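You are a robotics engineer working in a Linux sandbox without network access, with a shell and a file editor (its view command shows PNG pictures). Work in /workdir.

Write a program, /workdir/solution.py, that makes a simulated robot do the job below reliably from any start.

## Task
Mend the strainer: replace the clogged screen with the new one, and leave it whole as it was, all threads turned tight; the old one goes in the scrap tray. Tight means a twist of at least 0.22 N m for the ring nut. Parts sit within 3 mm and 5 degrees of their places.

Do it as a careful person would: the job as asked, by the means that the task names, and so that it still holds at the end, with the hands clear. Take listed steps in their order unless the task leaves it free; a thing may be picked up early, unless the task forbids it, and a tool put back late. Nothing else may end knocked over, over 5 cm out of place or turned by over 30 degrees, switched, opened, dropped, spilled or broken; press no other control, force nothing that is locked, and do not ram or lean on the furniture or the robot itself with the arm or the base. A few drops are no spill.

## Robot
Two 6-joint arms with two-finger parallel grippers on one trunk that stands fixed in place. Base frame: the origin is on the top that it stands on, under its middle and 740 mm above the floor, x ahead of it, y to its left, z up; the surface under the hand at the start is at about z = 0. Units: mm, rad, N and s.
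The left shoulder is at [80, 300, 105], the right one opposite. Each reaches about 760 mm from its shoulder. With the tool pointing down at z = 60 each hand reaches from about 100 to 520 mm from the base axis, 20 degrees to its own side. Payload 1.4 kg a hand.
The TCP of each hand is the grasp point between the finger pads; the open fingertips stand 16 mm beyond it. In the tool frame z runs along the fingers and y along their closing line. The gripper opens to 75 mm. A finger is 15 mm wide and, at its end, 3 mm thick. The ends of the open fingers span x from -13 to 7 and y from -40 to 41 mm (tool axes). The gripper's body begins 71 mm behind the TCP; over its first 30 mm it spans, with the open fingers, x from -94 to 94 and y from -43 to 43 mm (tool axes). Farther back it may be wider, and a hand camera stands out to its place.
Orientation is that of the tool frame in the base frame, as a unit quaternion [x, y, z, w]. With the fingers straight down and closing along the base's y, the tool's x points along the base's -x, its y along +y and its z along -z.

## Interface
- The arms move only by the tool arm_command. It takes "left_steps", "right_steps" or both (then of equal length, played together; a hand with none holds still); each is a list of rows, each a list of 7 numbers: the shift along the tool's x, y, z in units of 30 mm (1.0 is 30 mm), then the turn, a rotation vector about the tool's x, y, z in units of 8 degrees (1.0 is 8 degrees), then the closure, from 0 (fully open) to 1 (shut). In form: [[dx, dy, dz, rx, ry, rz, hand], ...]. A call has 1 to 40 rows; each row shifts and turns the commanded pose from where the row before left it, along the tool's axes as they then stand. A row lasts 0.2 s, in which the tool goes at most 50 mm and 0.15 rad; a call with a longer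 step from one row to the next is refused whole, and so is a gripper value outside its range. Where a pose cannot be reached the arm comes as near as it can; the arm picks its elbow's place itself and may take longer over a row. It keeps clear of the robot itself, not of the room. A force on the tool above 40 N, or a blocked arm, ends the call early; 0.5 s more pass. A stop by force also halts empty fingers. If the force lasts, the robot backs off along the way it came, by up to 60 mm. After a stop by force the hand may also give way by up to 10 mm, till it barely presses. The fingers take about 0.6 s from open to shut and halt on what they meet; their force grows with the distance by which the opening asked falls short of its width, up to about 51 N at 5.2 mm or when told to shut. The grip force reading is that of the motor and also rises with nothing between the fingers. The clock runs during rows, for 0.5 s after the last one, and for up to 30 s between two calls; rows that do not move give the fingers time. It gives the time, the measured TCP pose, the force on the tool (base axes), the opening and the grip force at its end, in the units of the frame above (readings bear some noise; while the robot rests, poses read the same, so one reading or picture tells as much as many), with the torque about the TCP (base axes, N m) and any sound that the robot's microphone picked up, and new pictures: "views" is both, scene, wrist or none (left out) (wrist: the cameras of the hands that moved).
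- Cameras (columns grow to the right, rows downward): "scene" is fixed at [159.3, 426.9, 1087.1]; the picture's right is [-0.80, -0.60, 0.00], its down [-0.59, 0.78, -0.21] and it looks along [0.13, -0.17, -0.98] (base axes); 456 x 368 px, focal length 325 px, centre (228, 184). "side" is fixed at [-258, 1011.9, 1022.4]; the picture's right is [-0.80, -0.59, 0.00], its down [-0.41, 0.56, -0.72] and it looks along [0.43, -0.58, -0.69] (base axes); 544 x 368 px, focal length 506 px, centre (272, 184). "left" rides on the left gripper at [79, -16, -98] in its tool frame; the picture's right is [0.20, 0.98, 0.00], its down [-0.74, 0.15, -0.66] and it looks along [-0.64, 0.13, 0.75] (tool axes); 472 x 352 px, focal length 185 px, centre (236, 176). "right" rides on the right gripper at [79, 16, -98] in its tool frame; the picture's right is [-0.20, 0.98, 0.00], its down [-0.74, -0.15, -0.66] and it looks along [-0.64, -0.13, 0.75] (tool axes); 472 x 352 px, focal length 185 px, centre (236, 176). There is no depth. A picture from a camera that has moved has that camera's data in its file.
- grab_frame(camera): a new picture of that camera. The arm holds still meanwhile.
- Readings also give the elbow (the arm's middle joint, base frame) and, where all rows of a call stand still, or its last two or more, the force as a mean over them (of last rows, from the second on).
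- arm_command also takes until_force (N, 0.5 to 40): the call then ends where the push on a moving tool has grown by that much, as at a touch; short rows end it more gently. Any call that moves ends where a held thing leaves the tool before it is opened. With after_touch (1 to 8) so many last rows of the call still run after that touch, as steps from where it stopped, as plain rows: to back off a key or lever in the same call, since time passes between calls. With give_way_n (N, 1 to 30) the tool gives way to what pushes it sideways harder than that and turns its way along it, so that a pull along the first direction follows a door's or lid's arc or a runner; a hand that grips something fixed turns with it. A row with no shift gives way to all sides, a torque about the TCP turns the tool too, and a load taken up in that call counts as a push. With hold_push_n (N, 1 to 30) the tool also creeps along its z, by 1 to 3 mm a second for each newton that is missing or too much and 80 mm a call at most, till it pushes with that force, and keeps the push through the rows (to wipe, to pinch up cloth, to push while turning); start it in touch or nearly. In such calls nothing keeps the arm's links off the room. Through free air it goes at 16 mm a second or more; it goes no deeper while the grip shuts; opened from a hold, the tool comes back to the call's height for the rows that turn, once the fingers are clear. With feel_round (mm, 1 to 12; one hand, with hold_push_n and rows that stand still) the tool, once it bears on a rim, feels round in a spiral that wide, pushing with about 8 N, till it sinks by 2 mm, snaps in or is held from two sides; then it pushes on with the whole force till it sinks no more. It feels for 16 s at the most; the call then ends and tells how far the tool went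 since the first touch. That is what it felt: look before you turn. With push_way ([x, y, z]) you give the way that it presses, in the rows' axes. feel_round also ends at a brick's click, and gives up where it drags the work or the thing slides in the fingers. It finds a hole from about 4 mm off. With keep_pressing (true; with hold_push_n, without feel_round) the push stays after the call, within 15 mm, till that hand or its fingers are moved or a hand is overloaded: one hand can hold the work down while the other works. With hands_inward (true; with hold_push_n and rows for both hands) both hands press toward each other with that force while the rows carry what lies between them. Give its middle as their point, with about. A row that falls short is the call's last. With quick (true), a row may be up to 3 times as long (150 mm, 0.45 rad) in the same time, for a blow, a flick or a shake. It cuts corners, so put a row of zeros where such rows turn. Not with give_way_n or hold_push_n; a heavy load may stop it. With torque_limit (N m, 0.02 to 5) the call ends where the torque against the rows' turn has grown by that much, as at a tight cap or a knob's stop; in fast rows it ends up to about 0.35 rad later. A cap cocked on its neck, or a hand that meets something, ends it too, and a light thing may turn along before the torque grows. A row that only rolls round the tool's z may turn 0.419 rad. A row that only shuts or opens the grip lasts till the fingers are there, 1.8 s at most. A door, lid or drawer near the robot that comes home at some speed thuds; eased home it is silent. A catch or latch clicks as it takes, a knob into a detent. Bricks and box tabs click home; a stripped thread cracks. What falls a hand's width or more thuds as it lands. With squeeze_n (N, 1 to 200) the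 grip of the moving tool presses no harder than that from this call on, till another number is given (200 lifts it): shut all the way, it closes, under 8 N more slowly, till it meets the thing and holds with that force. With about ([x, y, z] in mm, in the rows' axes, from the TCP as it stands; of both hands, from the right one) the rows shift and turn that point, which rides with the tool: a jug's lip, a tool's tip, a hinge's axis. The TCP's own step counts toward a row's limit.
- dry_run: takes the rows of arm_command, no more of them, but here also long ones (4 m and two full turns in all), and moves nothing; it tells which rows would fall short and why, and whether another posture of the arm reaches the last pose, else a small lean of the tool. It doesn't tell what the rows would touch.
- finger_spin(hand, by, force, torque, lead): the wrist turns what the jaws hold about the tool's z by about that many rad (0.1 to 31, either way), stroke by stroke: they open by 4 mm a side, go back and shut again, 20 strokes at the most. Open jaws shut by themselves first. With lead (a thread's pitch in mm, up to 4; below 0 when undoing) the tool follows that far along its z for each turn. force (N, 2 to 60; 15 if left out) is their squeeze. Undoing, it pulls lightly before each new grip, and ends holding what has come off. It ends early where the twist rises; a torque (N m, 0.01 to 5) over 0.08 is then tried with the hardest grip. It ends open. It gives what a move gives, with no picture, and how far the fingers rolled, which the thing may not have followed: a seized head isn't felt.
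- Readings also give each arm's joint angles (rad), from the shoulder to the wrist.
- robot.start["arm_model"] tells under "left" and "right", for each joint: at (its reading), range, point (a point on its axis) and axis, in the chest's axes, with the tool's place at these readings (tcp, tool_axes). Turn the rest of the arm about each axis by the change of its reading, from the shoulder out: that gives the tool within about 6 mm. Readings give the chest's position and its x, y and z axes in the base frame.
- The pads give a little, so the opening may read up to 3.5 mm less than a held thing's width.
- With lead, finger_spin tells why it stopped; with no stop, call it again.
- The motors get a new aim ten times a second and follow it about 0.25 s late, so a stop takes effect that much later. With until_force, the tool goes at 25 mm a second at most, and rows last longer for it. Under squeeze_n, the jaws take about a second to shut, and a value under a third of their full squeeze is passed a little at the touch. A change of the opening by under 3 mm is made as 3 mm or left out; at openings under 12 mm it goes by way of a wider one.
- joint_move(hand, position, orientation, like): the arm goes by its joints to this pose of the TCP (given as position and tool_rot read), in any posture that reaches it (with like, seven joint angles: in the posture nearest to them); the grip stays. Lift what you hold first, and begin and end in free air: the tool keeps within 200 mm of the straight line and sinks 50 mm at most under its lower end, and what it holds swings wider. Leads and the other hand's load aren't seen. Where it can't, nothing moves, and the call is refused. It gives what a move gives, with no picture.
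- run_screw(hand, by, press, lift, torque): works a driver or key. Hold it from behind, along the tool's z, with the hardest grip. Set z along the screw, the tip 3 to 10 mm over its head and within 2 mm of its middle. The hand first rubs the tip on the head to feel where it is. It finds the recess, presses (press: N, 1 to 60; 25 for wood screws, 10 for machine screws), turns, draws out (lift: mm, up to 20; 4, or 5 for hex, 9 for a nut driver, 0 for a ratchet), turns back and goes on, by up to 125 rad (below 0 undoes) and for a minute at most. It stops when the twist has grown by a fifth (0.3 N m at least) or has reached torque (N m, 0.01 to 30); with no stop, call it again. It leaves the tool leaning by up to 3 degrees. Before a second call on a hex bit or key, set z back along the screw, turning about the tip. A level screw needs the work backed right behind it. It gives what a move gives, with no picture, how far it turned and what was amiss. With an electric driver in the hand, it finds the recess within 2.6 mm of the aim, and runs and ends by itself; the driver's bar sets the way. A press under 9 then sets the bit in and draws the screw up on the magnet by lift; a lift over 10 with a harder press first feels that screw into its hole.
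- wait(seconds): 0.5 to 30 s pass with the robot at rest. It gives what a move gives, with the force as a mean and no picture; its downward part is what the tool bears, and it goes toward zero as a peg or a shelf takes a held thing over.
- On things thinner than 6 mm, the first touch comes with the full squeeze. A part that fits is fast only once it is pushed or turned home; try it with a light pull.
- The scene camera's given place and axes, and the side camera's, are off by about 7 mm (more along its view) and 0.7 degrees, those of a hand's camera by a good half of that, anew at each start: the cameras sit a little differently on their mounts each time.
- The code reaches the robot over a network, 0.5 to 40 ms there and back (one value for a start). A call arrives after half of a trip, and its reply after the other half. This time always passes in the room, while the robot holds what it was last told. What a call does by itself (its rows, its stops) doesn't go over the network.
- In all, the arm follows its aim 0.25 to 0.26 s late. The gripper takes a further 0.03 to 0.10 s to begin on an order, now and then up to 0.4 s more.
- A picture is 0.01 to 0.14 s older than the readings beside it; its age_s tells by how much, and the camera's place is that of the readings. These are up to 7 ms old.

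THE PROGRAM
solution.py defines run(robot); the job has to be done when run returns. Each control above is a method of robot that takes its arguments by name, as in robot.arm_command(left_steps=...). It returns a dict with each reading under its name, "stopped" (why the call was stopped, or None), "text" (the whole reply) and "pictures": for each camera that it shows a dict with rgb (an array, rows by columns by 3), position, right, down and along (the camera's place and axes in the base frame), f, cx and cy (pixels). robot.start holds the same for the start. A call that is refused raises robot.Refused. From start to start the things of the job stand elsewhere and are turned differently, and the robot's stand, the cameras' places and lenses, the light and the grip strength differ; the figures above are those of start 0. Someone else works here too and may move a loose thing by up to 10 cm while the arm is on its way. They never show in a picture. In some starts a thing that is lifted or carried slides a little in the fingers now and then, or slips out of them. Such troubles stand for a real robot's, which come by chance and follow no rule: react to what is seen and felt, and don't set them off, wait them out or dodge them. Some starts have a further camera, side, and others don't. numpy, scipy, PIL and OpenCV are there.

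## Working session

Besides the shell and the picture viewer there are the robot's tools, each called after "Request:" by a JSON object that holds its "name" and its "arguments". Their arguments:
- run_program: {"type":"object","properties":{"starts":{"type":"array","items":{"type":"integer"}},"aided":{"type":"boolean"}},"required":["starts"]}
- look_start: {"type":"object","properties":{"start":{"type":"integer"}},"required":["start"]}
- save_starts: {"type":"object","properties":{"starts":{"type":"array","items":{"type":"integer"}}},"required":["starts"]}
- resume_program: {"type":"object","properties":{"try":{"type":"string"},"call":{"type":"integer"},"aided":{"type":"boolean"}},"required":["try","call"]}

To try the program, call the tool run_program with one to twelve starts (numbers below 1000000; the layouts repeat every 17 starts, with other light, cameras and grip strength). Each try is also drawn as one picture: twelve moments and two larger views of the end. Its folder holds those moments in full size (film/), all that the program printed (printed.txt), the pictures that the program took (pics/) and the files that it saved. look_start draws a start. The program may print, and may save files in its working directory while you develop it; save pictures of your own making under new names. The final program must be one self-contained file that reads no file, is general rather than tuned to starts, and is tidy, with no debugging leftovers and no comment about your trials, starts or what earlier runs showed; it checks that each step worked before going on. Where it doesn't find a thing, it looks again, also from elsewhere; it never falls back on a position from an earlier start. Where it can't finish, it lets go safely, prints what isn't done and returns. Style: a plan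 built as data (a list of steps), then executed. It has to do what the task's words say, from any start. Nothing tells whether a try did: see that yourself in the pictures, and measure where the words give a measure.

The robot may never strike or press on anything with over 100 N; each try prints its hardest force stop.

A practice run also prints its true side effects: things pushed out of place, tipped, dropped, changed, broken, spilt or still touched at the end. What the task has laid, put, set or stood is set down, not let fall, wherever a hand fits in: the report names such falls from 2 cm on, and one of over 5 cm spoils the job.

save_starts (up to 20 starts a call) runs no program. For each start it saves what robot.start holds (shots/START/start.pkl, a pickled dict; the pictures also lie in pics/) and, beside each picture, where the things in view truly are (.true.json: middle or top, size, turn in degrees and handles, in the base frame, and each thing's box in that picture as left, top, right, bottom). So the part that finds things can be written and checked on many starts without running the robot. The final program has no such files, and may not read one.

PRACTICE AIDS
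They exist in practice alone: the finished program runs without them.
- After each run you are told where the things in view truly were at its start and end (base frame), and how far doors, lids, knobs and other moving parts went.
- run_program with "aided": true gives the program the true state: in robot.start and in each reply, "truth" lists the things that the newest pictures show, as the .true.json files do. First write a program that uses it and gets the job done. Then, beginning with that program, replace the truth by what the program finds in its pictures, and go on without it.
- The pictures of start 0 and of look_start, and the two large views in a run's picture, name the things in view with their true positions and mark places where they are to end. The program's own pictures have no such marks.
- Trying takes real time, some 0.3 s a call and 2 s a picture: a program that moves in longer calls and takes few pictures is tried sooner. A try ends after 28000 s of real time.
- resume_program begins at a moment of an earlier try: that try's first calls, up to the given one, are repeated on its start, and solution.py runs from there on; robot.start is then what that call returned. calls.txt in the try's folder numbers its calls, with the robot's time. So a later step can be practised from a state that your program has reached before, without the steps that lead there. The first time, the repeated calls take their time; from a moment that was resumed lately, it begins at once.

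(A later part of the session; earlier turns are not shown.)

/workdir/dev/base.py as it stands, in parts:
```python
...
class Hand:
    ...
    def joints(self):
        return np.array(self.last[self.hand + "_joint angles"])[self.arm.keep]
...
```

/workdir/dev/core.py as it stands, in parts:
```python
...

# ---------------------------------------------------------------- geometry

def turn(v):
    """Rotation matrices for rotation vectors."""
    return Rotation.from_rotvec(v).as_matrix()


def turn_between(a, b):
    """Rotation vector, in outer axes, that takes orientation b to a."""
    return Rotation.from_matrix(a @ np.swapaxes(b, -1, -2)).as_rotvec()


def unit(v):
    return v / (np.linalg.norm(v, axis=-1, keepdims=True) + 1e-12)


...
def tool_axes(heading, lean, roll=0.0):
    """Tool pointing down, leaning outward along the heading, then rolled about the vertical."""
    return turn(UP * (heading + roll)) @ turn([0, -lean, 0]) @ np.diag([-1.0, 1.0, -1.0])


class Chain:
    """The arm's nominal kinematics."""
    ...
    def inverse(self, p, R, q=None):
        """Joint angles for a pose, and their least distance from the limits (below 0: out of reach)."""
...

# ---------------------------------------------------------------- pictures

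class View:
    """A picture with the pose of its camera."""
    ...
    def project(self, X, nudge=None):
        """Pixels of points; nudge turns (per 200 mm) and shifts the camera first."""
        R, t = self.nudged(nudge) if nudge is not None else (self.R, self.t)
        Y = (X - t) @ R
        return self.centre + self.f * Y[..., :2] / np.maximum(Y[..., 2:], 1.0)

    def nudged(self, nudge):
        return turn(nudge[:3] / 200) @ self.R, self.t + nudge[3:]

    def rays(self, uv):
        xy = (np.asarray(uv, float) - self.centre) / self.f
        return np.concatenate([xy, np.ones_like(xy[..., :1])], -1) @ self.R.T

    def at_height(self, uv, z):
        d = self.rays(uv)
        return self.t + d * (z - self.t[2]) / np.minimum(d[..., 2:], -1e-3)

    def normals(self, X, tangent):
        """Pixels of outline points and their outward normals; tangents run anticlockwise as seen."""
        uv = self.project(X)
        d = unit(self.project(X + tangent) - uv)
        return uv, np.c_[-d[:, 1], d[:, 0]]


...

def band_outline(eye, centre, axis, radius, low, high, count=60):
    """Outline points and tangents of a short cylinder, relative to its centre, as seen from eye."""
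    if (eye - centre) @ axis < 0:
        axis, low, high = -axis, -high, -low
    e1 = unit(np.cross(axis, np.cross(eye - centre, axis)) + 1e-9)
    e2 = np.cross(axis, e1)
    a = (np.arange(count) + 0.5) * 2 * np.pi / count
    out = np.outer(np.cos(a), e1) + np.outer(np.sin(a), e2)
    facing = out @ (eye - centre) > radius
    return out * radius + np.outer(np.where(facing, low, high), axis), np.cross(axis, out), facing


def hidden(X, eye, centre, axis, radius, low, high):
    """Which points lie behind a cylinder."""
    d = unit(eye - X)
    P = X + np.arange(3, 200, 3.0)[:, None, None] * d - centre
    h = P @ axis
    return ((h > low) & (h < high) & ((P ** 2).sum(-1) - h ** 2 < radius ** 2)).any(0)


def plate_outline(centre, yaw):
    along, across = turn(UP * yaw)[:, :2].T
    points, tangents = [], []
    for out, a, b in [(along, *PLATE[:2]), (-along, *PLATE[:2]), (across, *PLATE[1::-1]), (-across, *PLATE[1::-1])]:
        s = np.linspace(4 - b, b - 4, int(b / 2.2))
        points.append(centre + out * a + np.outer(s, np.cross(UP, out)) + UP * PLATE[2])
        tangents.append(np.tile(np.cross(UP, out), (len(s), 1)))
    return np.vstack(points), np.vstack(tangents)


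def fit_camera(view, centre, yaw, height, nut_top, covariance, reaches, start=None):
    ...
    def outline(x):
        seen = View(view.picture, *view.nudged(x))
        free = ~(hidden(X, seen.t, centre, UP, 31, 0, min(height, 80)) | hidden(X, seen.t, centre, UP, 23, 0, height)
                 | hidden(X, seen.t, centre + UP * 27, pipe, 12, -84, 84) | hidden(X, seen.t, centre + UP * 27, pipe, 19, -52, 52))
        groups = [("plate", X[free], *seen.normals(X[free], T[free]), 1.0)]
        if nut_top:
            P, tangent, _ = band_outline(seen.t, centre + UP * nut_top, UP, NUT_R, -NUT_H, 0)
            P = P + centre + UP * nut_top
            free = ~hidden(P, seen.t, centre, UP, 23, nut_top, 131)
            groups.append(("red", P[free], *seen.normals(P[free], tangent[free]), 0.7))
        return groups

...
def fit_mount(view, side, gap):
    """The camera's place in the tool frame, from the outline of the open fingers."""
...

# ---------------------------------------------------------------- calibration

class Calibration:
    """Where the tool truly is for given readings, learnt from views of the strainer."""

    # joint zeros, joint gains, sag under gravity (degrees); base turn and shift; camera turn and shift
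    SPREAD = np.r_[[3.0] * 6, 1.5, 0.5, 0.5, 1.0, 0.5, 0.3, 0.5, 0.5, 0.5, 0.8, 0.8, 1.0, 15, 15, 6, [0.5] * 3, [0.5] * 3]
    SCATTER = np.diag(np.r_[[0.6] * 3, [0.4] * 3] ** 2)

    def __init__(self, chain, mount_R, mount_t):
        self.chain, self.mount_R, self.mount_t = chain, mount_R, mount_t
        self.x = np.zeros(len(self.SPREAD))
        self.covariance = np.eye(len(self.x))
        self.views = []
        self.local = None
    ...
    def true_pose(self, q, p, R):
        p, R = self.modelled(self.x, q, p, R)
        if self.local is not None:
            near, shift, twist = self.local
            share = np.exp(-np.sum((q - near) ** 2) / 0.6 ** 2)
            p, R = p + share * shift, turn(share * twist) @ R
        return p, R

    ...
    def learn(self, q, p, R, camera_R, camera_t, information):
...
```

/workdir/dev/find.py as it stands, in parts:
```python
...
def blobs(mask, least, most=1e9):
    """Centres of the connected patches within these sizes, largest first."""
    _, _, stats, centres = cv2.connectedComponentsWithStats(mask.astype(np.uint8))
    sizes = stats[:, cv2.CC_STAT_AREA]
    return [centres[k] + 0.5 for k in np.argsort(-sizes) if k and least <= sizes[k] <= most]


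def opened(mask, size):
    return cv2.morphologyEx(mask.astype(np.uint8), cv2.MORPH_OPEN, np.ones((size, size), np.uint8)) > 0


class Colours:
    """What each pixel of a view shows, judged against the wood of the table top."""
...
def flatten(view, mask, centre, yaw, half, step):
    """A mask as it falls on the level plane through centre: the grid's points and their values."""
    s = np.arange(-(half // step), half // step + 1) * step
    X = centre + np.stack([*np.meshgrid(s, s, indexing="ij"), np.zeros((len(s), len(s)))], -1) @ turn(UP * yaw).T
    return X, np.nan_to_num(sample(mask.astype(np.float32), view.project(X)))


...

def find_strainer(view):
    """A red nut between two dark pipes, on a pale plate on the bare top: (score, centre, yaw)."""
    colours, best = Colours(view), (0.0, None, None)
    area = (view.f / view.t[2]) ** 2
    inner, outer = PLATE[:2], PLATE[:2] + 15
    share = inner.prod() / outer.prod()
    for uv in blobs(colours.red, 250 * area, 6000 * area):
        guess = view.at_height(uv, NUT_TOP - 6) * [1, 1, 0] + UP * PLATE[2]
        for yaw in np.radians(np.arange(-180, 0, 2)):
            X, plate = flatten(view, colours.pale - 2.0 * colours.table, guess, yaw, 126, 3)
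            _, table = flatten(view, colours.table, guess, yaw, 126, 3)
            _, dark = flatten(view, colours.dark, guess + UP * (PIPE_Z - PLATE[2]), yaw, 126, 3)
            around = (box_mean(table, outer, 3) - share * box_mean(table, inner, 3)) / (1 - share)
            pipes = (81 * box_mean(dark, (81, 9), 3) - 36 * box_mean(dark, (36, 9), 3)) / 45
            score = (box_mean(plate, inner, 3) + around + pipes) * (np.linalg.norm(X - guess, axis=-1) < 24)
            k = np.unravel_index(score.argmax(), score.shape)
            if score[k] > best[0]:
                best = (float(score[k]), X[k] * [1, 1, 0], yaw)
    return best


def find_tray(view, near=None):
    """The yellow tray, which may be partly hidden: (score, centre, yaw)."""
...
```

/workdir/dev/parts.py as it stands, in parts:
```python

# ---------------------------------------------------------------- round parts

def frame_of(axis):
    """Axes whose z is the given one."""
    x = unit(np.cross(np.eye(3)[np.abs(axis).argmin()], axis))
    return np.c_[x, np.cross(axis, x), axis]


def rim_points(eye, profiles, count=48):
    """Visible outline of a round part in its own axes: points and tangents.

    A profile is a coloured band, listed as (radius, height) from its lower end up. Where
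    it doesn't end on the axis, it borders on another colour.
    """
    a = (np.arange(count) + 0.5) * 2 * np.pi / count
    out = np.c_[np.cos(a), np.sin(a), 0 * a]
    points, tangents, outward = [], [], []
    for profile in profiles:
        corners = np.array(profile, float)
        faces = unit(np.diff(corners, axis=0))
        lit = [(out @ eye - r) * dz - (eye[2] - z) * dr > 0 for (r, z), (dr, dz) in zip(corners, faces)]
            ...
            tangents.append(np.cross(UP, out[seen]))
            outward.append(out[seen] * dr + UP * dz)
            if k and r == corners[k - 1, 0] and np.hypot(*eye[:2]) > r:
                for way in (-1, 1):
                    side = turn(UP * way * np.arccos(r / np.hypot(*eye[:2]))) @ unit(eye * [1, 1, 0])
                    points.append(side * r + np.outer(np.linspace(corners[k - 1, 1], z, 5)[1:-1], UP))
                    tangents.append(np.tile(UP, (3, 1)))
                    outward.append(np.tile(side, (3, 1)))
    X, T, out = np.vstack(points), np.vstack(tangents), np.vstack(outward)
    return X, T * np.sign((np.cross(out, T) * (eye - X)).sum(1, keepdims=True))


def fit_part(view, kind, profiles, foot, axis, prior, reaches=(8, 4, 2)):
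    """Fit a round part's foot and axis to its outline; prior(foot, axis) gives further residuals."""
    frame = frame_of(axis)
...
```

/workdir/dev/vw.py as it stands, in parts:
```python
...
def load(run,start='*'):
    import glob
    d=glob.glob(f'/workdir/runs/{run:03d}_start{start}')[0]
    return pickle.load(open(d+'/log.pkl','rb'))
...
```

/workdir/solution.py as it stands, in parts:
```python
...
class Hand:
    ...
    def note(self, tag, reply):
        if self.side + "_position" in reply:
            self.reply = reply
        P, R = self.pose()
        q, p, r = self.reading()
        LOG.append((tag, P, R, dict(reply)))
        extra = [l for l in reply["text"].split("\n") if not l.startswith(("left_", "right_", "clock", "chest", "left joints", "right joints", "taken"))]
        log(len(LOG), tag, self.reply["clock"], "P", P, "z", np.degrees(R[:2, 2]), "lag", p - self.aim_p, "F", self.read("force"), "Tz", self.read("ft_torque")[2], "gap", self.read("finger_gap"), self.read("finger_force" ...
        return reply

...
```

```bash
cd /workdir/dev
python - <<'E'
from vw import *
st,L=load(7); print(L[98][3]['stopped'],'|',L[250][3]['stopped'], '|', [k for k in L[250][3] if k not in('text',)], [k for k in L[251][3]])
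s=open('core.py').read()
head,rest=s.split("# ---------------------------------------------------------------- geometry")
rest="\n\n# ---------------------------------------------------------------- geometry"+rest
a=rest.index("def band_outline"); b=rest.index("def hidden")
rest=rest[:a]+rest[b:]
a=rest.index("def plate_outline"); b=rest.index("# ---------------------------------------------------------------- calibration")
mid=rest[a:b]; rest=rest[:a].rstrip()+"\n"; cal=s[s.index("# ---------------------------------------------------------------- calibration"):]
open('core_old.py','w').write(s)
open('core.py','w').write(rest)
mid=mid.replace('''            P, tangent, _ = band_outline(seen.t, centre + UP * nut_top, UP, NUT_R, -NUT_H, 0)
            P = P + centre + UP * nut_top
            free = ~hidden(P, seen.t, centre, UP, 23, nut_top, 131)
            groups.append(("red", P[free], *seen.normals(P[free], tangent[free]), 0.7))
''','''            foot = centre + UP * (nut_top - NUT_H)
            P, tangent = rim_points(seen.t - foot, BOWL.profiles)
            groups.append(("red", P + foot, *seen.normals(P + foot, tangent), 0.7))
''').replace("centre + UP * 27","centre + UP * PIPE_Z")
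p=open('parts.py').read()
p=p.replace("# ---------------------------------------------------------------- round parts\n\n","").lstrip("\n")
p=p.replace('''    X, T, out = np.vstack(points), np.vstack(tangents), np.vstack(outward)
    return X, T * np.sign((np.cross(out, T) * (eye - X)).sum(1, keepdims=True))
''','''    X, T, out = np.vstack(points), np.vstack(tangents), np.vstack(outward)
    T = T * np.sign((np.cross(out, T) * (eye - X)).sum(1, keepdims=True))
    radius, top = profiles[-1][-1]
    free = ~hidden(X, eye, np.zeros(3), UP, radius, top, top + 57)
    return X[free], T[free]
''').replace("it doesn't end on the axis, it borders on another colour.","it doesn't end on the axis, it borders on another colour; a hole at the top holds the bowl.")
open('parts.py','w').write("\n\n"+p+"\n\n"+mid.rstrip()+"\n")
cal=cal.replace("0.8, 0.8, 1.0, 15, 15, 6","0.8, 0.8, 1.5, 15, 15, 6")
open('calib.py','w').write("\n\n"+cal)
E
cat > head.py <<'E'
"""Mend the strainer: undo the nut, swap the screen, refit the bowl and turn the nut tight.

The overhead camera finds the things. The hand's camera then measures the arm against the
strainer's plate, and measures each part before it is gripped and before it is fitted.
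Units are mm, rad, N and N m.
"""
from collections import namedtuple

import cv2
import numpy as np
from scipy.spatial.transform import Rotation

UP = np.array([0.0, 0.0, 1.0])
LEVEL = np.array([1.0, 1.0, 0.0])

PLATE = np.array([85.0, 48.0, 10.0])    # half length, half width, height
TRAY = np.array([85.0, 60.0, 40.0])
PIPE_Z, NECK_TOP = 27.0, 64.0
NUT_R, NUT_H, PITCH = 29.0, 20.0, 2.5
NUT_TOP, NUT_LOOSE = 72.0, 80.0         # the nut's top when it is home, and on the start of its thread
TIGHT = 0.4                             # twist to reach, beyond the wrist's friction
SWING = 1.1                             # the wrist's stroke on the nut, to either side

# grip: height above its foot at which a part is held; seat: height of its foot in the strainer;
# profiles: its coloured outline; hang: how far that lies below the foot when the part is lifted.
Part = namedtuple("Part", "name colour width length grip seat profiles hang")
TUBE = ((0, 0), (12.3, 0), (13.8, 1.5), (13.8, 12)), ((13.8, 66), (13.8, 76.5), (12.3, 78), (0, 78))
NUT = ((0, 0), (28.5, 0), (NUT_R, 0.5), (NUT_R, 19), (28, NUT_H), (20.7, NUT_H)),
BOWL = Part("bowl", "red", 40.5, 71.0, 51.0, 58.0, NUT, 6.0)
OLD_SCREEN = Part("clogged screen", "dark", 28.0, 78.0, 59.0, 44.0, TUBE, 0.0)
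NEW_SCREEN = Part("new screen", "blue", 28.0, 78.0, 59.0, 44.0, TUBE, 0.0)

# Straight pieces of the open fingers' outline as the left camera sees them (tool frame).
FINGER_EDGES = np.array([
    [[-1.4, -37.5, 13.9], [-25.3, -37.5, -19.7]], [[11.2, -43.0, -13.6], [9.7, -40.5, 6.6]],
    [[3.3, -57.0, -31.9], [12.9, -44.0, -22.2]], [[-31.6, 37.5, -19.3], [-5.7, 37.5, 14.9]],
    [[7.4, 40.5, 10.6], [9.1, 42.5, -10.7]], [[9.9, 43.5, -17.7], [7.6, 54.0, -35.4]]])
FULL_OPENING = 75.0


class Trouble(Exception):
    """A step didn't work; it may be tried again."""
E
cat > arm.py <<'E'


# ---------------------------------------------------------------- the arm

def hand_points(opening):
    """Points on the outside of the fingers and of the gripper's body (tool frame)."""
    g = opening / 2
    lines = [[(-8, g + 3, 16), (-32, g + 3, -20), (-40, g + 3, -60)], [(4, g + 3, 16), (12, g + 8, -20), (10, g + 30, -45)],
             [(-4, g, 16), (-4, g, -20), (-4, g + 30, -60)], [(-94, 0, -71), (-94, 43, -71), (0, 43, -71), (94, 43, -71), (94, 0, -71)]]
    X = np.vstack([np.linspace(a, b, 6) for line in lines for a, b in zip(line, line[1:])])
    return np.vstack([X, X * [1, -1, 1]])


class Hand:
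    """One arm, moved in true coordinates."""

    def __init__(self, robot, side):
        self.robot, self.side = robot, side
        self.chain = Chain(robot.start, side)
        self.reply = robot.start
        _, self.aim_p, self.aim_R = self.reading()
        self.closure = 0.0
        view = View(robot.start["pictures"][side])
        self.calibration = Calibration(self.chain, self.aim_R.T @ view.R, self.aim_R.T @ (view.t - self.aim_p))

    def read(self, name):
        return self.reply[f"{self.side}_{name}"]

    def reading(self):
        return (np.array(self.read("joint angles"))[self.chain.used], np.array(self.read("position"), float),
                Rotation.from_quat(self.read("tool_rot")).as_matrix())

    def pose(self):
        return self.calibration.true_pose(*self.reading())

    def heading(self, P):
        return np.arctan2(*(P - self.chain.base)[1::-1])

    def radius(self, P):
        return np.linalg.norm((P - self.chain.base)[..., :2], axis=-1)

    def axes_at(self, P, lean, roll=0.0):
        return tool_axes(self.heading(P), lean, roll)

    def aim_for(self, P, R):
        """The reading at which the tool truly has this pose, and the joints' distance from their limits."""
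        p, r, q = P, R, None
        for _ in range(3):
            q, margin = self.chain.inverse(p, r, q)
            true_p, true_R = self.calibration.true_pose(q, p, r)
            p, r = p + P - true_p, R @ true_R.T @ r
        return p, r, margin

    def reaches(self, P, R):
        return self.aim_for(P, R)[2] > 0.06

    def play(self, aims, rest=0, **options):
        """Command these poses, a row for each; gives why the arm was stopped, or None."""
        rows = []
        for p, R in aims:
            twist = Rotation.from_matrix(self.aim_R.T @ R).as_rotvec()
            count = int(np.ceil(max(np.linalg.norm(p - self.aim_p) / 48, np.linalg.norm(twist) / 0.145, 1)))
            for k in range(count):
                shift = (self.aim_R @ turn(twist * k / count)).T @ (p - self.aim_p) / count
                rows.append([*(shift / 30).tolist(), *(twist / count / np.radians(8)).tolist(), self.closure])
            self.aim_p, self.aim_R = p, R
        rows += [[0.0] * 6 + [self.closure]] * rest
        for first in range(0, len(rows), 40):
            self.reply = self.robot.arm_command(**{self.side + "_steps": rows[first:first + 40]}, **options)
            if self.reply["stopped"]:
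                _, self.aim_p, self.aim_R = self.reading()
                return self.reply["stopped"]
        return None

    def follow(self, poses, rest=1, **options):
        return self.play([self.aim_for(P, R)[:2] for P, R in poses], rest, **options)

    def line(self, P, R, step=25.0):
        """Poses along the straight way to a pose."""
        P0, R0 = self.pose()
        twist = turn_between(R, R0)
        count = int(np.ceil(max(np.linalg.norm(P - P0) / step, np.linalg.norm(twist) / 0.12, 1)))
        return [(P0 + (P - P0) * k, turn(twist * k) @ R0) for k in np.arange(1, count + 1) / count]

    def nudge(self, shift, twist=(0, 0, 0), rest=1, **options):
        """Move the command by a step, whatever the tool's place."""
        count = int(np.linalg.norm(shift) // 8) + 1
        return self.play([(self.aim_p + k * shift, turn(k * np.array(twist)) @ self.aim_R)
                          for k in np.arange(1, count + 1) / count], rest, **options)

    def settle(self, P, R, within=1.0):
        """Take up the lag of the soft joints."""
        for _ in range(4):
            p, r = self.pose()
            miss, twist = P - p, turn_between(R, r)
            if np.linalg.norm(miss * [1, 1, 0.5]) < within and np.linalg.norm(twist) < 0.015:
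                break
            self.nudge(0.8 * miss * min(1, 8 / np.linalg.norm(miss)), 0.7 * twist, rest=0)

    def open(self, opening=FULL_OPENING):
        self.closure = float(1 - opening / FULL_OPENING)
        self.play([], rest=1)

    def shut(self, squeeze):
        self.closure = 1.0
        self.play([], rest=1, squeeze_n=squeeze)
        return self.read("finger_gap")

    def placed(self, picture):
        P, R = self.pose()
        mount_R, mount_t = self.calibration.mount()
        return View(picture, R @ mount_R, P + R @ mount_t)

    def look(self):
        return self.placed(self.robot.grab_frame(camera=self.side)["pictures"][self.side])
E
cat > job.py <<'E'


# ---------------------------------------------------------------- the job

Place = namedtuple("Place", "kind foot axis")    # kind: strainer, table, tray, hand (then in the tool frame) or lost


def lean_of(axis):
    """The lean at which a direction in the tool frame stands upright."""
    return np.arctan2(-axis[0], -axis[2])


class Job:
    LEANS = (0.35, 0.45, 0.25, 0.55, 0.15, 0.65, 0.75, 0.05)

    def __init__(self, robot):
        self.robot = robot
        self.hands = [Hand(robot, side) for side in ("left", "right")]
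        self.hand = self.hands[0]
        self.centre = self.yaw = self.tray = self.tray_yaw = self.bare = self.parking = None
        self.places = {}

    # ------------------------------------------------------------ getting about

    def held(self):
        return next((part for part, place in self.places.items() if place.kind == "hand"), None)

    def obstacles(self, without=None):
        """What stands on the top, as upright cylinders: rows of x, y, radius and height."""
        if self.centre is None:
            return np.array([[0, 0, 0, 0.0]])
        pipe, along = turn(UP * self.yaw)[:, 0], turn(UP * self.tray_yaw)
        rows = [(self.centre, NUT_R, NECK_TOP)] + [(self.centre + s * pipe, 19, 46) for s in (-70, -45, 45, 70)]
        rows += [(self.tray + along @ [s, t, 0], 42, TRAY[2]) for s in (-55, 0, 55) for t in (-30, 30)]
        for part, (kind, foot, axis) in self.places.items():
            if part is not without and kind not in ("hand", "lost"):
                rows += [(foot + axis * s, part.width / 2, foot[2] + axis[2] * s + (1 - axis[2]) * part.width / 2)
                         for s in np.linspace(0, part.length, 4)]
                if part is BOWL:
                    rows.append((foot, NUT_R, foot[2] + 22 + 7 * (1 - axis[2])))
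        return np.array([[*c[:2], r, top] for c, r, top in rows])

    def body(self):
        """Points on the hand and on what it holds (tool frame)."""
        X, part = hand_points(self.hand.read("finger_gap")), self.held()
        if part is None:
            return X
        _, foot, axis = self.places[part]
        a = np.arange(8) * np.pi / 4
        ring = np.c_[np.cos(a), np.sin(a), 0 * a] @ frame_of(axis).T
        return np.vstack([X, foot - axis * part.hang + ring * (NUT_R if part is BOWL else part.width / 2),
                          foot + axis * part.length + ring * part.width / 2])

    @staticmethod
    def gaps(X, obstacles):
        """How far points lie beside the obstacles, and how far above them."""
        return np.linalg.norm(X[:, None, :2] - obstacles[:, :2], axis=-1) - obstacles[:, 2], X[:, 2:] - obstacles[:, 3]

    def clearance(self, P, R, opening, without):
        X = P + hand_points(opening) @ R.T
        return np.maximum(*self.gaps(X, self.obstacles(without))).min()

    def check_hold(self):
        part = self.held()
        if part is not None and self.hand.read("finger_gap") < part.width - 8:
            P, _ = self.hand.pose()
            self.places[part] = Place("lost", P * LEVEL, UP)
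            raise Trouble(f"the {part.name} slipped out of the fingers")

    def go(self, poses):
        stopped = self.hand.follow(poses)
        self.check_hold()
        if stopped:
            raise Trouble(f"the arm {stopped}")

    def move(self, P, R, step=25.0):
        self.go(self.hand.line(P, R, step))

    def travel(self, P, R):
        """Go to a pose, rising over whatever is in the way and keeping off the arm's own base."""
        hand, body, obstacles = self.hand, self.body(), self.obstacles()
        way = [hand.pose()] + hand.line(P, R)
        least = min(hand.radius(way[0][0]), hand.radius(P))
        way = [(p + (p - hand.chain.base) * LEVEL * max(0, least / hand.radius(p) - 1), r) for p, r in way]
        heights = []
        for p, r in way:
            beside, above = self.gaps(p + body @ r.T, obstacles)
            heights.append(p[2] + np.max(20 - above[beside < 25], initial=0))
        heights = [max(heights[max(0, k - 1):k + 2]) for k in range(len(way))]
        upright = lambda p, r, low, high: [(p * LEVEL + UP * z, r) for z in np.linspace(low, high, int(abs(high - low) // 20) + 2)[1:]]
        self.go(upright(*way[0], way[0][0][2], heights[0]) + [(p * LEVEL + UP * z, r) for (p, r), z in zip(way[1:], heights[1:])]
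                + upright(P, R, heights[-1], P[2]))

    def step_aside(self, hand, heading=1.75):
        """Draw a hand up and back, and swing it to its own side."""
        way = 1 if hand.side == "left" else -1
        P = hand.chain.base + turn(UP * way * heading) @ [200, 0, 200]
        working, self.hand = self.hand, hand
        try:
            here = hand.pose()[0]
            if self.centre is None and here[2] < 170:
                self.move(here * LEVEL + UP * 200 - 15 * unit((here - hand.chain.base) * LEVEL), hand.axes_at(here, 0.35))
            self.travel(P, hand.axes_at(P, 0.35))
        finally:
            self.hand = working

    # ------------------------------------------------------------ looking from above

    def overhead(self):
        view = View(self.robot.grab_frame(camera="scene")["pictures"]["scene"])
        table = opened(Colours(view).table, 3)
        self.scene, self.bare = view, table if self.bare is None else self.bare | table
        return view

    def overheads(self):
        """Overhead views, with the arm out of the way in one place after another."""
        yield self.overhead()
        for heading in (1.75, -1.0, 0.5):
            self.step_aside(self.hand, heading)
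            yield self.overhead()

    def patches(self, view, part):
        """Where the overhead view has the part's colour on the table top, largest patch first."""
        scale = view.f / view.t[2]
        size = int(60 * scale) | 1
        top = cv2.morphologyEx(self.bare.astype(np.uint8), cv2.MORPH_CLOSE, cv2.getStructuringElement(cv2.MORPH_ELLIPSE, (size, size)))
        mask = getattr(Colours(view), part.colour) & (top > 0)
        return [view.at_height(uv, 10 if part is BOWL else 60) * LEVEL for uv in blobs(mask, 40 * scale ** 2)]

    def survey(self):
        self.overhead()
        for hand in self.hands:
            self.step_aside(hand)
        strainer, tray, screen = (0,), (0,), None
        for view in self.overheads():
            strainer = max(strainer, find_strainer(view), key=lambda found: found[0])
            tray = max(tray, find_tray(view), key=lambda found: found[0])
            screen = next(iter(self.patches(view, NEW_SCREEN)), screen)
            if strainer[0] > 1.6 and tray[0] > 0.8 and screen is not None:
                break
        if strainer[0] < 1.35 or tray[0] < 0.5 or screen is None:
            raise Trouble("the overhead camera doesn't show the strainer, the tray and the new screen")
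        (_, self.centre, self.yaw), (_, self.tray, self.tray_yaw) = strainer, tray
        self.hand = min(self.hands, key=lambda hand: hand.radius(self.centre))
        self.places = {part: Place("strainer", self.centre + UP * part.seat, UP) for part in (BOWL, OLD_SCREEN)}
        self.places[NEW_SCREEN] = Place("table", screen, UP)

    def keep_track(self):
        """Note loose things that have been moved, as far as the arm lets them be seen."""
        view = self.overhead()
        score, tray, yaw = find_tray(view, self.tray)
        if score > 0.8:
            self.tray, self.tray_yaw = tray, yaw
        for part in (NEW_SCREEN, BOWL):
            kind, foot, axis = self.places[part]
            seen = sorted(self.patches(view, part), key=lambda p: np.linalg.norm(p - foot))
            if kind == "table" and seen and 30 < np.linalg.norm(seen[0] - foot) < 140:
                self.places[part] = Place(kind, seen[0], axis)

    # ------------------------------------------------------------ looking from the hand

    def sight(self, nut_top=None, view=None, start=None):
        """Look at the strainer and learn from it where the hand truly is; gives the view, or None."""
        hand, calibration = self.hand, self.hand.calibration
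        view = view or hand.look()
        height = 131 if any(place.kind == "strainer" for place in self.places.values()) else NECK_TOP
        doubt = 4 * calibration.doubt(*hand.reading())
        for reaches in ((8, 4, 2), (14, 9, 5, 3, 2))[start is not None:]:
            nudge, information, agree = fit_camera(view, self.centre, self.yaw, height, nut_top, doubt, reaches, start)
            count, share = agree.get("plate", (0, 0))
            if count >= 25 and share > 0.7:
                calibration.learn(*hand.reading(), *view.nudged(nudge), information)
                return hand.placed(view.picture)
        return None

    def first_sight(self):
        """Find the camera's place from the fingers, then the strainer from its red nut."""
        hand, calibration = self.hand, self.hand.calibration
        picture = hand.look().picture
        mount, share = fit_mount(View(picture, calibration.mount_R, calibration.mount_t), hand.side, hand.read("finger_gap"))
        if share > 0.5:
            calibration.mount_t = mount
        view = hand.placed(picture)
        nut = self.centre + UP * (NUT_TOP - 10)
        for uv in sorted(blobs(Colours(view).red, 150), key=lambda uv: np.linalg.norm(uv - view.project(nut)))[:2]:
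            start = np.r_[200 * np.cross(unit(view.rays(uv)), unit(nut - view.t)), 0, 0, 0]
            if self.sight(NUT_TOP, view, start):
                return True
        return False

    def calibrate(self):
        hand = self.hand
        outward = unit((self.centre - hand.chain.base) * LEVEL)
        for back, roll in ((45, 0), (25, 0.5), (25, -0.5)):
            if not hand.calibration.views:
                self.travel(self.centre - min(back, hand.radius(self.centre) - 160) * outward + UP * 205, hand.axes_at(self.centre, 0.35, roll))
                self.first_sight()
        if not hand.calibration.views:
            raise Trouble("the hand's camera doesn't find the strainer")
        for roll in (0.7, -0.7, 0):
            R = hand.axes_at(self.centre, 0.2, roll)
            self.move(self.centre + 15 * R[:, 0] * LEVEL + UP * 172, R)
            self.sight(NUT_TOP)
        if len(hand.calibration.views) < 3:
            raise Trouble("too few views of the strainer's plate")

    def seated_height(self, part):
        """Height of the foot of a part's outline in the strainer, or None if it isn't seen there."""
        view = self.sight() or self.hand.look()
        prior = lambda foot, axis: np.r_[(foot - self.centre - UP * part.seat) / [0.3, 0.3, 30], (axis - UP) / 0.005]
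        fits = [fit_part(view, part.colour, part.profiles[-1:], self.centre + UP * (part.seat + rise), UP, prior, (5, 3, 2))
                for rise in (-6, 0, 6, 12, 20)]
        foot, _, (_, share) = max(fits, key=lambda fit: fit[2][0])
        return foot[2] if share > 0.5 and np.linalg.norm((foot - self.centre)[:2]) < 3.5 else None

    def spot(self, part):
        """Measure a part that stands on the top near its known place; gives whether it was seen."""
        view, known = self.hand.look(), self.places[part].foot
        top = part.profiles[-1][-1][1]
        guesses = [known] + [view.at_height(uv, top - 6) * LEVEL for uv in blobs(opened(getattr(Colours(view), part.colour), 3), 60)]
        best = 0.55
        for guess in guesses:
            if np.linalg.norm(guess - known) < 130:
                prior = lambda foot, axis: np.r_[(foot - guess * LEVEL) / [30, 30, 1.5], (axis - UP) / 0.01]
                foot, axis, (count, share) = fit_part(view, part.colour, part.profiles, guess, UP, prior, (12, 7, 4, 2))
                if share > best and count > 25 and abs(foot[2]) < 12 and axis[2] > 0.98:
                    best, self.places[part] = share, Place("table", foot, UP)
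        return best > 0.55

    def measure_hold(self, view):
        """Where the held part sits in the fingers now."""
        part = self.held()
        _, foot, axis = self.places[part]
        P, R = self.hand.pose()
        view = View(view.picture, R.T @ view.R, R.T @ (view.t - P))
        foot = foot - axis * part.hang
        reach, offset = -foot @ axis, np.cross(foot, axis)[1]

        def prior(f, a):
            return np.array([f[1] / 0.7, a[1] / 0.01, (np.cross(f, a)[1] - offset) / 1.0,
                             (-f @ a - reach) / 3, np.cross(a, axis)[1] / 0.05])

        fits = []
        for tilt, slide in ((0, 0), (0, 8), (0.15, 0), (-0.15, 0), (0.15, 10), (-0.15, 10), (0, 16), (0.3, 5), (-0.3, 5)):
            swing = turn([0, tilt, 0])
            fits.append(fit_part(view, part.colour, part.profiles, swing @ (foot - slide * axis), swing @ axis, prior))
            if fits[-1][2][1] > 0.7:
                break
        foot, axis, (_, share) = max(fits, key=lambda fit: fit[2][1])
        if share < 0.4:
            raise Trouble(f"the {part.name} can't be made out in the fingers")
        self.places[part] = Place("hand", foot + axis * part.hang, axis)

    # ------------------------------------------------------------ the nut

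    def nut_pose(self, top, roll):
        return self.centre + UP * (top - 3), self.hand.axes_at(self.centre, 0, roll)

    def stroke(self, top, rise, start, end, **options):
        count = int(np.ceil(abs(end - start) / 0.125))
        return self.hand.follow([self.nut_pose(top + rise * k, start + (end - start) * k)
                                 for k in np.arange(1, count + 1) / count], **options)

    def come_over_strainer(self):
        self.travel(self.centre + UP * 165, self.hand.axes_at(self.centre, 0.25))

    def reach_nut(self, top, roll):
        self.move(self.centre + UP * 112, self.hand.axes_at(self.centre, 0.1))
        self.sight()
        self.move(*self.nut_pose(top, roll))
        self.hand.settle(*self.nut_pose(top, roll), within=1.5)

    def grip_nut(self, squeeze):
        if abs(self.hand.shut(squeeze) - 2 * NUT_R) > 4.5:
            raise Trouble("the fingers didn't close on the nut")

    def leave_nut(self):
        self.hand.open()
        self.move(self.centre + UP * 112, self.hand.axes_at(self.centre, 0.1))
        self.move(self.centre + UP * 160, self.hand.axes_at(self.centre, 0.25))

    def nut_top(self):
        foot = self.seated_height(BOWL)
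        if foot is None:
            raise Trouble("the nut isn't seen on the strainer")
        return foot + NUT_H

    def twist(self):
        """The torque that resists tightening."""
        return self.hand.read("ft_torque")[2]

    def nut_lifts(self):
        low = self.hand.pose()[0][2]
        self.hand.nudge(UP * 13)
        risen = self.hand.pose()[0][2] - low
        self.hand.nudge(UP * -13)
        return risen > 3.5

    def undo_nut(self):
        self.keep_track()
        self.come_over_strainer()
        top, rise, squeeze = self.nut_top(), PITCH * SWING / np.pi, 50
        self.reach_nut(top, -SWING)
        for _ in range(16):
            self.grip_nut(squeeze)
            self.stroke(top, rise, -SWING, SWING)
            top, squeeze = min(top + rise, NUT_LOOSE), 50 if self.twist() < -0.3 else 25
            if top > NUT_LOOSE - 1.2 and self.nut_lifts():
                return self.leave_nut()
            self.hand.open()
            self.stroke(top, 0, SWING, -SWING, rest=0)
        raise Trouble("the nut doesn't come off its thread")

    def snug(self, friction):
        """Turn on in small steps; gives whether the nut holds against the full twist."""
        for _ in range(12):
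            P, R = self.hand.pose()
            roll = turn_between(R, self.hand.axes_at(self.centre, 0))[2]
            if roll < -SWING - 0.45:
                break
            self.hand.nudge(np.zeros(3), UP * -0.035, rest=2, squeeze_n=40)
            if self.twist() - friction > TIGHT:
                self.hand.play([], rest=2)
                if self.twist() - friction > TIGHT:
                    return True
        return False

    def tighten_nut(self):
        self.come_over_strainer()
        top, rise, free = self.nut_top(), PITCH * SWING / np.pi, []
        self.reach_nut(top, SWING)
        for _ in range(16):
            self.grip_nut(22)
            stopped = self.stroke(top - 2, -rise, SWING, -SWING, torque_limit=0.25)
            friction = float(np.median(free)) if free else 0.1
            if stopped or self.twist() > friction + 0.15:
                if self.snug(max(friction, 0)):
                    break
            else:
                free.append(self.twist())
            top = max(top - rise, NUT_TOP)
            self.hand.open()
            self.move(*self.nut_pose(top, SWING))
        else:
            raise Trouble("the nut doesn't get tight")
        self.leave_nut()
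        if self.nut_top() > NUT_TOP + 2.5:
            self.undo_nut()
            raise Trouble("the nut bound before it was home")

    # ------------------------------------------------------------ taking parts

    def holding_pose(self, foot, roll=0.0):
        """The pose that has the held part upright with its foot at a point."""
        _, offset, axis = self.places[self.held()]
        R = self.hand.axes_at(foot, lean_of(axis), roll)
        return foot - R @ offset, R

    def can_serve(self, foot, part, lean, rise, roll=0.0):
        """Whether the hand reaches a standing part, from this far above it too."""
        R = self.hand.axes_at(foot, lean, roll)
        return all(self.hand.reaches(foot + UP * (part.grip + z), R) for z in (0, rise))

    def choose_grip(self, part, foot, goal):
        """Lean and roll with which the hand has room at the part, and reaches the goal as well."""
        choices = []
        for roll in (0, 0.4, -0.4, 0.8, -0.8, 1.2, -1.2):
            for lean in self.LEANS:
                room = self.clearance(foot + UP * part.grip, self.hand.axes_at(foot, lean, roll), FULL_OPENING, part)
                choices.append((-min(room, 15), len(choices), lean, roll))
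        serves = {}
        for _, _, lean, roll in sorted(choices):
            if lean not in serves:
                serves[lean] = self.can_serve(goal, part, lean, 90 if part is BOWL else 62)
            if serves[lean] and self.can_serve(foot, part, lean, 90 if part is BOWL else 62, roll):
                return lean, roll
        raise Trouble(f"the {part.name} is out of reach")

    def close_on(self, part):
        _, foot, axis = self.places[part]
        if abs(self.hand.shut(25) - part.width + 1) > 3.5:
            raise Trouble(f"the fingers didn't close on the {part.name}")
        P, R = self.hand.pose()
        self.places[part] = Place("hand", (foot - P) @ R * [1, 0, 1], unit(axis @ R * [1, 0, 1]))

    def take_out(self, part, goal):
        foot = self.places[part].foot
        lean, roll = self.choose_grip(part, foot, goal)
        P, R = foot + UP * part.grip, self.hand.axes_at(foot, lean, roll)
        self.travel(self.centre + UP * 160, R)
        self.sight()
        self.move(P, R)
        self.hand.settle(P, R)
        self.close_on(part)
        self.move(P + UP * 24, R, step=4)
        for _ in range(4):
            if self.hand.pose()[0][2] > P[2] + 9:
                return self.move(P + UP * (90 if part is BOWL else 45), R, step=10)
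            self.hand.nudge(UP * 6)
            self.check_hold()
        self.move(P, R)
        self.places[part] = Place("strainer", foot, UP)
        raise Trouble(f"the {part.name} is stuck in the strainer")

    def search(self, part):
        """Find a part that isn't where it was."""
        last = self.places[part].foot
        self.places[part] = Place("lost", last, UP)
        for view in self.overheads():
            seen = self.patches(view, part)
            if seen:
                self.places[part] = Place("table", min(seen, key=lambda p: np.linalg.norm(p - last)), UP)
                return
        raise Trouble(f"the {part.name} is nowhere to be seen")

    def pick_up(self, part, goal):
        for _ in range(4):
            if self.places[part].kind == "lost":
                self.search(part)
            foot = self.places[part].foot * LEVEL
            lean, roll = self.choose_grip(part, foot, goal)
            R = self.hand.axes_at(foot, lean, roll)
            self.travel(foot + UP * (part.grip + 75), R)
            for rise, slack in ((42, 30), (0, 12), (0, 6)):
                if not self.spot(part):
                    self.places[part] = Place("lost", foot, UP)
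                    break
                moved, foot = np.linalg.norm((self.places[part].foot - foot)[:2]), self.places[part].foot
                if moved > slack:
                    break
                P = foot + UP * (part.grip + rise)
                if slack > 6:
                    self.move(P, R)
                if not rise:
                    self.hand.settle(P, R, within=1.5)
            else:
                self.close_on(part)
                return self.move(P + UP * 30, R, step=10)
            self.withdraw()
        raise Trouble(f"the {part.name} isn't where it was seen")

    # ------------------------------------------------------------ setting parts down

    def foot_height(self):
        P, R = self.hand.pose()
        return (P + R @ self.places[self.held()].foot)[2]

    def lower(self, foot, roll=0.0):
        """Lower the held part over a point till it bears on something; gives the height of its foot."""
        P, _ = self.holding_pose(foot, roll)
        heights, steered = [self.foot_height()], np.zeros(3)
        while heights[-1] > foot[2] - 12 and len(heights) < 30:
            if len(heights) > 3 and heights[-3] - heights[-1] < 3:
                return heights[-1]
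            steer = np.clip(steered + 0.6 * (P - self.hand.pose()[0]) * LEVEL, -4, 4) - steered
            steered += steer
            self.hand.nudge(steer - UP * 4)
            self.check_hold()
            heights.append(self.foot_height())
        raise Trouble(f"the {self.held().name} met nothing to stand on")

    def release(self, kind, opening=FULL_OPENING):
        part = self.held()
        P, R = self.hand.pose()
        _, foot, _ = self.places[part]
        self.hand.nudge(UP * np.clip((self.hand.reading()[1] - self.hand.aim_p)[2] - 1, 0, 25), rest=0)
        self.check_hold()
        self.places[part] = Place(kind, self.centre + UP * part.seat if kind == "strainer" else (P + R @ foot) * LEVEL, UP)
        self.hand.open(opening)
        self.move(P + UP * (part.length - part.grip + 35), R, step=12)

    def withdraw(self):
        """Open the empty hand and lift it clear."""
        if self.hand.closure:
            self.hand.open()
        P, R = self.hand.pose()
        beside, above = self.gaps(P + self.body() @ R.T, self.obstacles())
        rise = max(np.max(20 - above[beside < 25], initial=0), 120 - P[2])
        if rise > 0:
            self.hand.follow(self.hand.line(P + UP * rise, R, 15))

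    def free_place(self, part, leans):
        """A bare place on the top near the strainer, with room for the hand."""
        X, bare = flatten(self.scene, self.bare, self.centre, 0, 420, 10)
        room = cv2.distanceTransform((bare > 0.5).astype(np.uint8), cv2.DIST_L2, 5).ravel() * 10
        X = X.reshape(-1, 3)
        apart = self.gaps(X, self.obstacles(part))[0].min(1)
        cost = (np.linalg.norm(X - self.centre, axis=1) + 0.5 * np.abs(self.hand.radius(X) - 300)
                - 3 * np.minimum(room, 90) - 3 * np.minimum(apart, 110))
        usable = np.flatnonzero((room > 45) & (apart > 55) & (np.abs(self.hand.radius(X) - 310) < 130))
        for foot in X[usable[np.argsort(cost[usable])]]:
            for lean in leans:
                if (self.clearance(foot + UP * part.grip, self.hand.axes_at(foot, lean), FULL_OPENING, part) > 25
                        and self.can_serve(foot, part, lean, 80)):
                    return foot
        raise Trouble("there is no free place on the top")

    def tray_place(self):
        """A place well inside the tray, on the arm's side."""
        axes = turn(UP * self.tray_yaw)
        inward = np.clip(self.hand.radius(self.tray) - 400, 0, 60) * unit((self.hand.chain.base - self.tray) * LEVEL)
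        return self.tray + axes @ np.clip(inward @ axes, [-35, -12, 0], [35, 12, 0]) + UP * 4

    def park(self, part):
        foot = self.free_place(part, [lean_of(self.places[part].axis)])
        self.travel(*self.holding_pose(foot + UP * 40))
        self.measure_hold(self.hand.look())
        self.move(*self.holding_pose(foot + UP * 18))
        self.lower(foot)
        self.release("table")

    def discard(self, part):
        for _ in range(3):
            foot = self.tray_place()
            self.travel(*self.holding_pose(foot + UP * 60))
            expected = self.tray
            self.keep_track()
            score, tray, yaw = find_tray(self.hand.look(), self.tray)
            if score > 0.75 and np.linalg.norm(tray - expected) > 25:
                self.tray, self.tray_yaw = tray, yaw
            if np.linalg.norm(self.tray - expected) < 15:
                break
        self.move(*self.holding_pose(foot + UP * 26))
        if self.lower(foot) > 22:
            raise Trouble(f"the {part.name} didn't reach the floor of the tray")
        self.release("tray", 55)

    def aim_at_seat(self, height):
        self.measure_hold(self.sight() or self.hand.look())
        self.hand.settle(*self.holding_pose(self.centre + UP * height))

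    def fit(self, part):
        heights = (140, 78) if part is BOWL else (85, 68)
        self.travel(*self.holding_pose(self.centre + UP * heights[0]))
        self.aim_at_seat(heights[0])
        for offset in ((0, 0), (0, 0), (2.5, 0), (-2.5, 0), (0, 2.5), (0, -2.5)):
            self.move(*self.holding_pose(self.centre + UP * heights[1]), step=8)
            self.aim_at_seat(heights[1])
            self.lower(self.centre + [*offset, part.seat])
            self.hand.nudge(UP * -8)
            self.check_hold()
            if self.foot_height() < part.seat + 4.5:
                break
        else:
            self.move(*self.holding_pose(self.centre + UP * heights[0]), step=8)
            raise Trouble(f"the {part.name} doesn't go home")
        self.release("strainer")
        self.come_over_strainer()
        height = self.seated_height(part)
        if height is None or abs(height - (NUT_LOOSE - NUT_H if part is BOWL else part.seat)) > 3:
            raise Trouble(f"the {part.name} doesn't sit in its place")

    # ------------------------------------------------------------ the steps

    def bring(self, part, goal):
        if self.held() is None:
            self.keep_track()
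            target = {"table": lambda: self.free_place(part, self.LEANS[:3]), "tray": self.tray_place,
                      "strainer": lambda: self.centre + UP * part.seat}[goal]()
            (self.take_out if self.places[part].kind == "strainer" else self.pick_up)(part, target)
        {"table": self.park, "tray": self.discard, "strainer": self.fit}[goal](part)

    def stand_clear(self):
        self.step_aside(self.hand)

    def recover(self):
        """After a trouble: set down what is held, and lift the hand clear."""
        try:
            self.check_hold()
            if self.held() is not None:
                self.park(self.held())
        except Trouble as trouble:
            print(trouble)
        if self.held() is None:
            self.withdraw()


PLAN = [
    ("find the strainer, the tray and the new screen", Job.survey, ()),
    ("measure the arm against the strainer", Job.calibrate, ()),
    ("undo the ring nut", Job.undo_nut, ()),
    ("set the bowl and its nut aside", Job.bring, (BOWL, "table")),
    ("put the clogged screen in the scrap tray", Job.bring, (OLD_SCREEN, "tray")),
    ("fit the new screen", Job.bring, (NEW_SCREEN, "strainer")),
    ("put the bowl and its nut back", Job.bring, (BOWL, "strainer")),
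    ("turn the ring nut tight", Job.tighten_nut, ()),
    ("take the hand away", Job.stand_clear, ()),
]
ATTEMPTS = 4


def run(robot):
    job = Job(robot)
    for index, (name, step, arguments) in enumerate(PLAN):
        for _ in range(ATTEMPTS):
            try:
                step(job, *arguments)
                break
            except (Trouble, robot.Refused) as trouble:
                print(f"{name}: {trouble}")
                job.recover()
        else:
            print("Not done:", "; ".join(later for later, _, _ in PLAN[index:]))
            return
    print("The strainer is mended.")
E
cat > debug.py <<'E'


# ---- development logging (not part of the final program)
import pickle, functools, traceback, time
np.set_printoptions(suppress=True, linewidth=250, precision=1)
LOG = []
_out = open("log.txt", "w")
_depth = [0]
def log(*a):
    print(" " * _depth[0] + " ".join(str(x) for x in a), file=_out, flush=True)
def _fmt(x):
    if isinstance(x, Part): return x.name
    if isinstance(x, Place): return "%s%s%s" % (x.kind, x.foot, np.degrees(x.axis))
    if isinstance(x, View): return "view"
    if isinstance(x, np.ndarray): return str(x) if x.ndim == 1 else "R"
    if isinstance(x, (float, np.floating)): return "%.2f" % x
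    if isinstance(x, (tuple, list)): return "(" + ",".join(_fmt(v) for v in x[:8]) + ")"
    if isinstance(x, dict): return "{" + ",".join("%s:%s" % (_fmt(k), _fmt(v)) for k, v in x.items()) + "}"
    if isinstance(x, Hand): return x.side
    return str(x)
def _brief(r):
    return " ".join("%s%s y%s t%s" % (o["name"][:4], [int(v) for v in o["centre"]], int(o["yaw"]), o["tilt"]) for o in r.get("truth", []) if "centre" in o and o["name"] not in ("leaflet",))
JOB = []
def _wrap(name):
    f = getattr(Job, name)
    @functools.wraps(f)
    def g(self, *a, **k):
        JOB[:] = [self]; before = dict(self.places)
        log(">", name, *map(_fmt, a)); _depth[0] += 1
        try:
            r = f(self, *a, **k)
        except Trouble as e:
            log("! Trouble", e); raise
        finally:
            _depth[0] -= 1
        ch = {p: v for p, v in self.places.items() if before.get(p) is not v}
        if r is not None or ch: log("<", name, _fmt(r), _fmt(ch) if ch else "")
        return r
    setattr(Job, name, g)
for _n in list(vars(Job)):
    if callable(getattr(Job, _n)) and _n not in ("__init__", "held", "obstacles", "body", "gaps", "clearance", "check_hold", "go", "move", "overheads", "overhead", "nut_pose", "stroke", "twist", "holding_pose", "can_serve", "foot_height", "grip_nut", "patches") and not _n.startswith("_"):
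        _wrap(_n)
PLAN[:] = [(n, getattr(Job, s.__name__), a) for n, s, a in PLAN]
_fc, _fp = fit_camera, fit_part
def fit_camera(*a, **k):
    r = _fc(*a, **k); log("  cam", r[0], _fmt(r[2])); return r
def fit_part(*a, **k):
    r = _fp(*a, **k); log("  part", r[0], np.degrees(r[1]), _fmt(r[2])); return r
class Recorder:
    def __init__(self, robot, fed=()):
        self.robot, self.start, self.Refused, self.fed = robot, robot.start, robot.Refused, list(fed)
    def __getattr__(self, name):
        def call(**k):
            r = self.fed.pop(0) if self.fed else dict(getattr(self.robot, name)(**k))
            LOG.append((name, {a: b for a, b in k.items() if "steps" not in a}, None, r))
            if name == "grab_frame":
                log(len(LOG), "look", k["camera"], _brief(r))
            elif JOB:
                H = [h for h in JOB[0].hands if h.side + "_steps" in k][0]; old, H.reply = H.reply, r
                P, R = H.pose(); q, p, _ = H.reading(); H.reply = old
                log(len(LOG), "t%.0f" % r["clock"], "n%d" % len(k[H.side + "_steps"]), "P", P, "lag", p - H.aim_p, "F", r[H.side + "_force"], "Tz", r[H.side + "_ft_torque"][2], "gap", r[H.side + "_finger_gap"], r["stopped"] or "",
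                    *[l for l in r["text"].split("\n") if not l.startswith(("left_", "right_", "clock", "chest", "left joints", "right joints", "taken", "stopped"))])
            return r
        return call
_run = run
REPLAY = None
def run(robot):
    rec = Recorder(robot)
    if REPLAY:
        start, L = pickle.load(open("/workdir/runs/%s/log.pkl" % REPLAY[0], "rb"))
        rec.start, rec.fed = start, [l[3] for l in L[:REPLAY[1]]]
    try:
        _run(rec)
    except Exception:
        log(traceback.format_exc()); print(traceback.format_exc()[-600:])
    finally:
        pickle.dump((dict(rec.start), LOG), open("log.pkl", "wb"))
E
cat > build.sh <<'E'
#!/bin/bash
# ./build.sh [debug [RUNDIR N]]
cd /workdir/dev
cat head.py core.py parts.py calib.py find.py arm.py job.py > lib.py
cp lib.py ../solution.py
if [ "$1" ]; then cat debug.py >> ../solution.py; fi
if [ "$2" ]; then echo "REPLAY = ('$2', $3)" >> ../solution.py; fi
python -m py_compile ../solution.py && wc -l lib.py
E
chmod +x build.sh; ./build.sh debug
```

```text
None | stopped in row 18 (left hand): the torque grew by the amount asked; the commanded pose is now the measured one | ['stopped', 'clock', 'left_position', 'left_tool_rot', 'left_force', 'left_ft_torque', 'left_finger_gap', 'left_finger_force', 'left_joint angles', 'left_elbow', 'right_position', 'right_tool_rot', 'right_force', 'right_ft_torque', 'right_finger_gap', 'right_finger_force', 'right_joint angles', 'right_elbow', "left joints allow a turn about the tool's z of", 'chest position', 'chest axes', 'stopped in row 18 (left hand)', 'truth', 'pictures'] ['stopped', 'text', 'taken', 'truth', 'pictures']
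1215 lib.py
```

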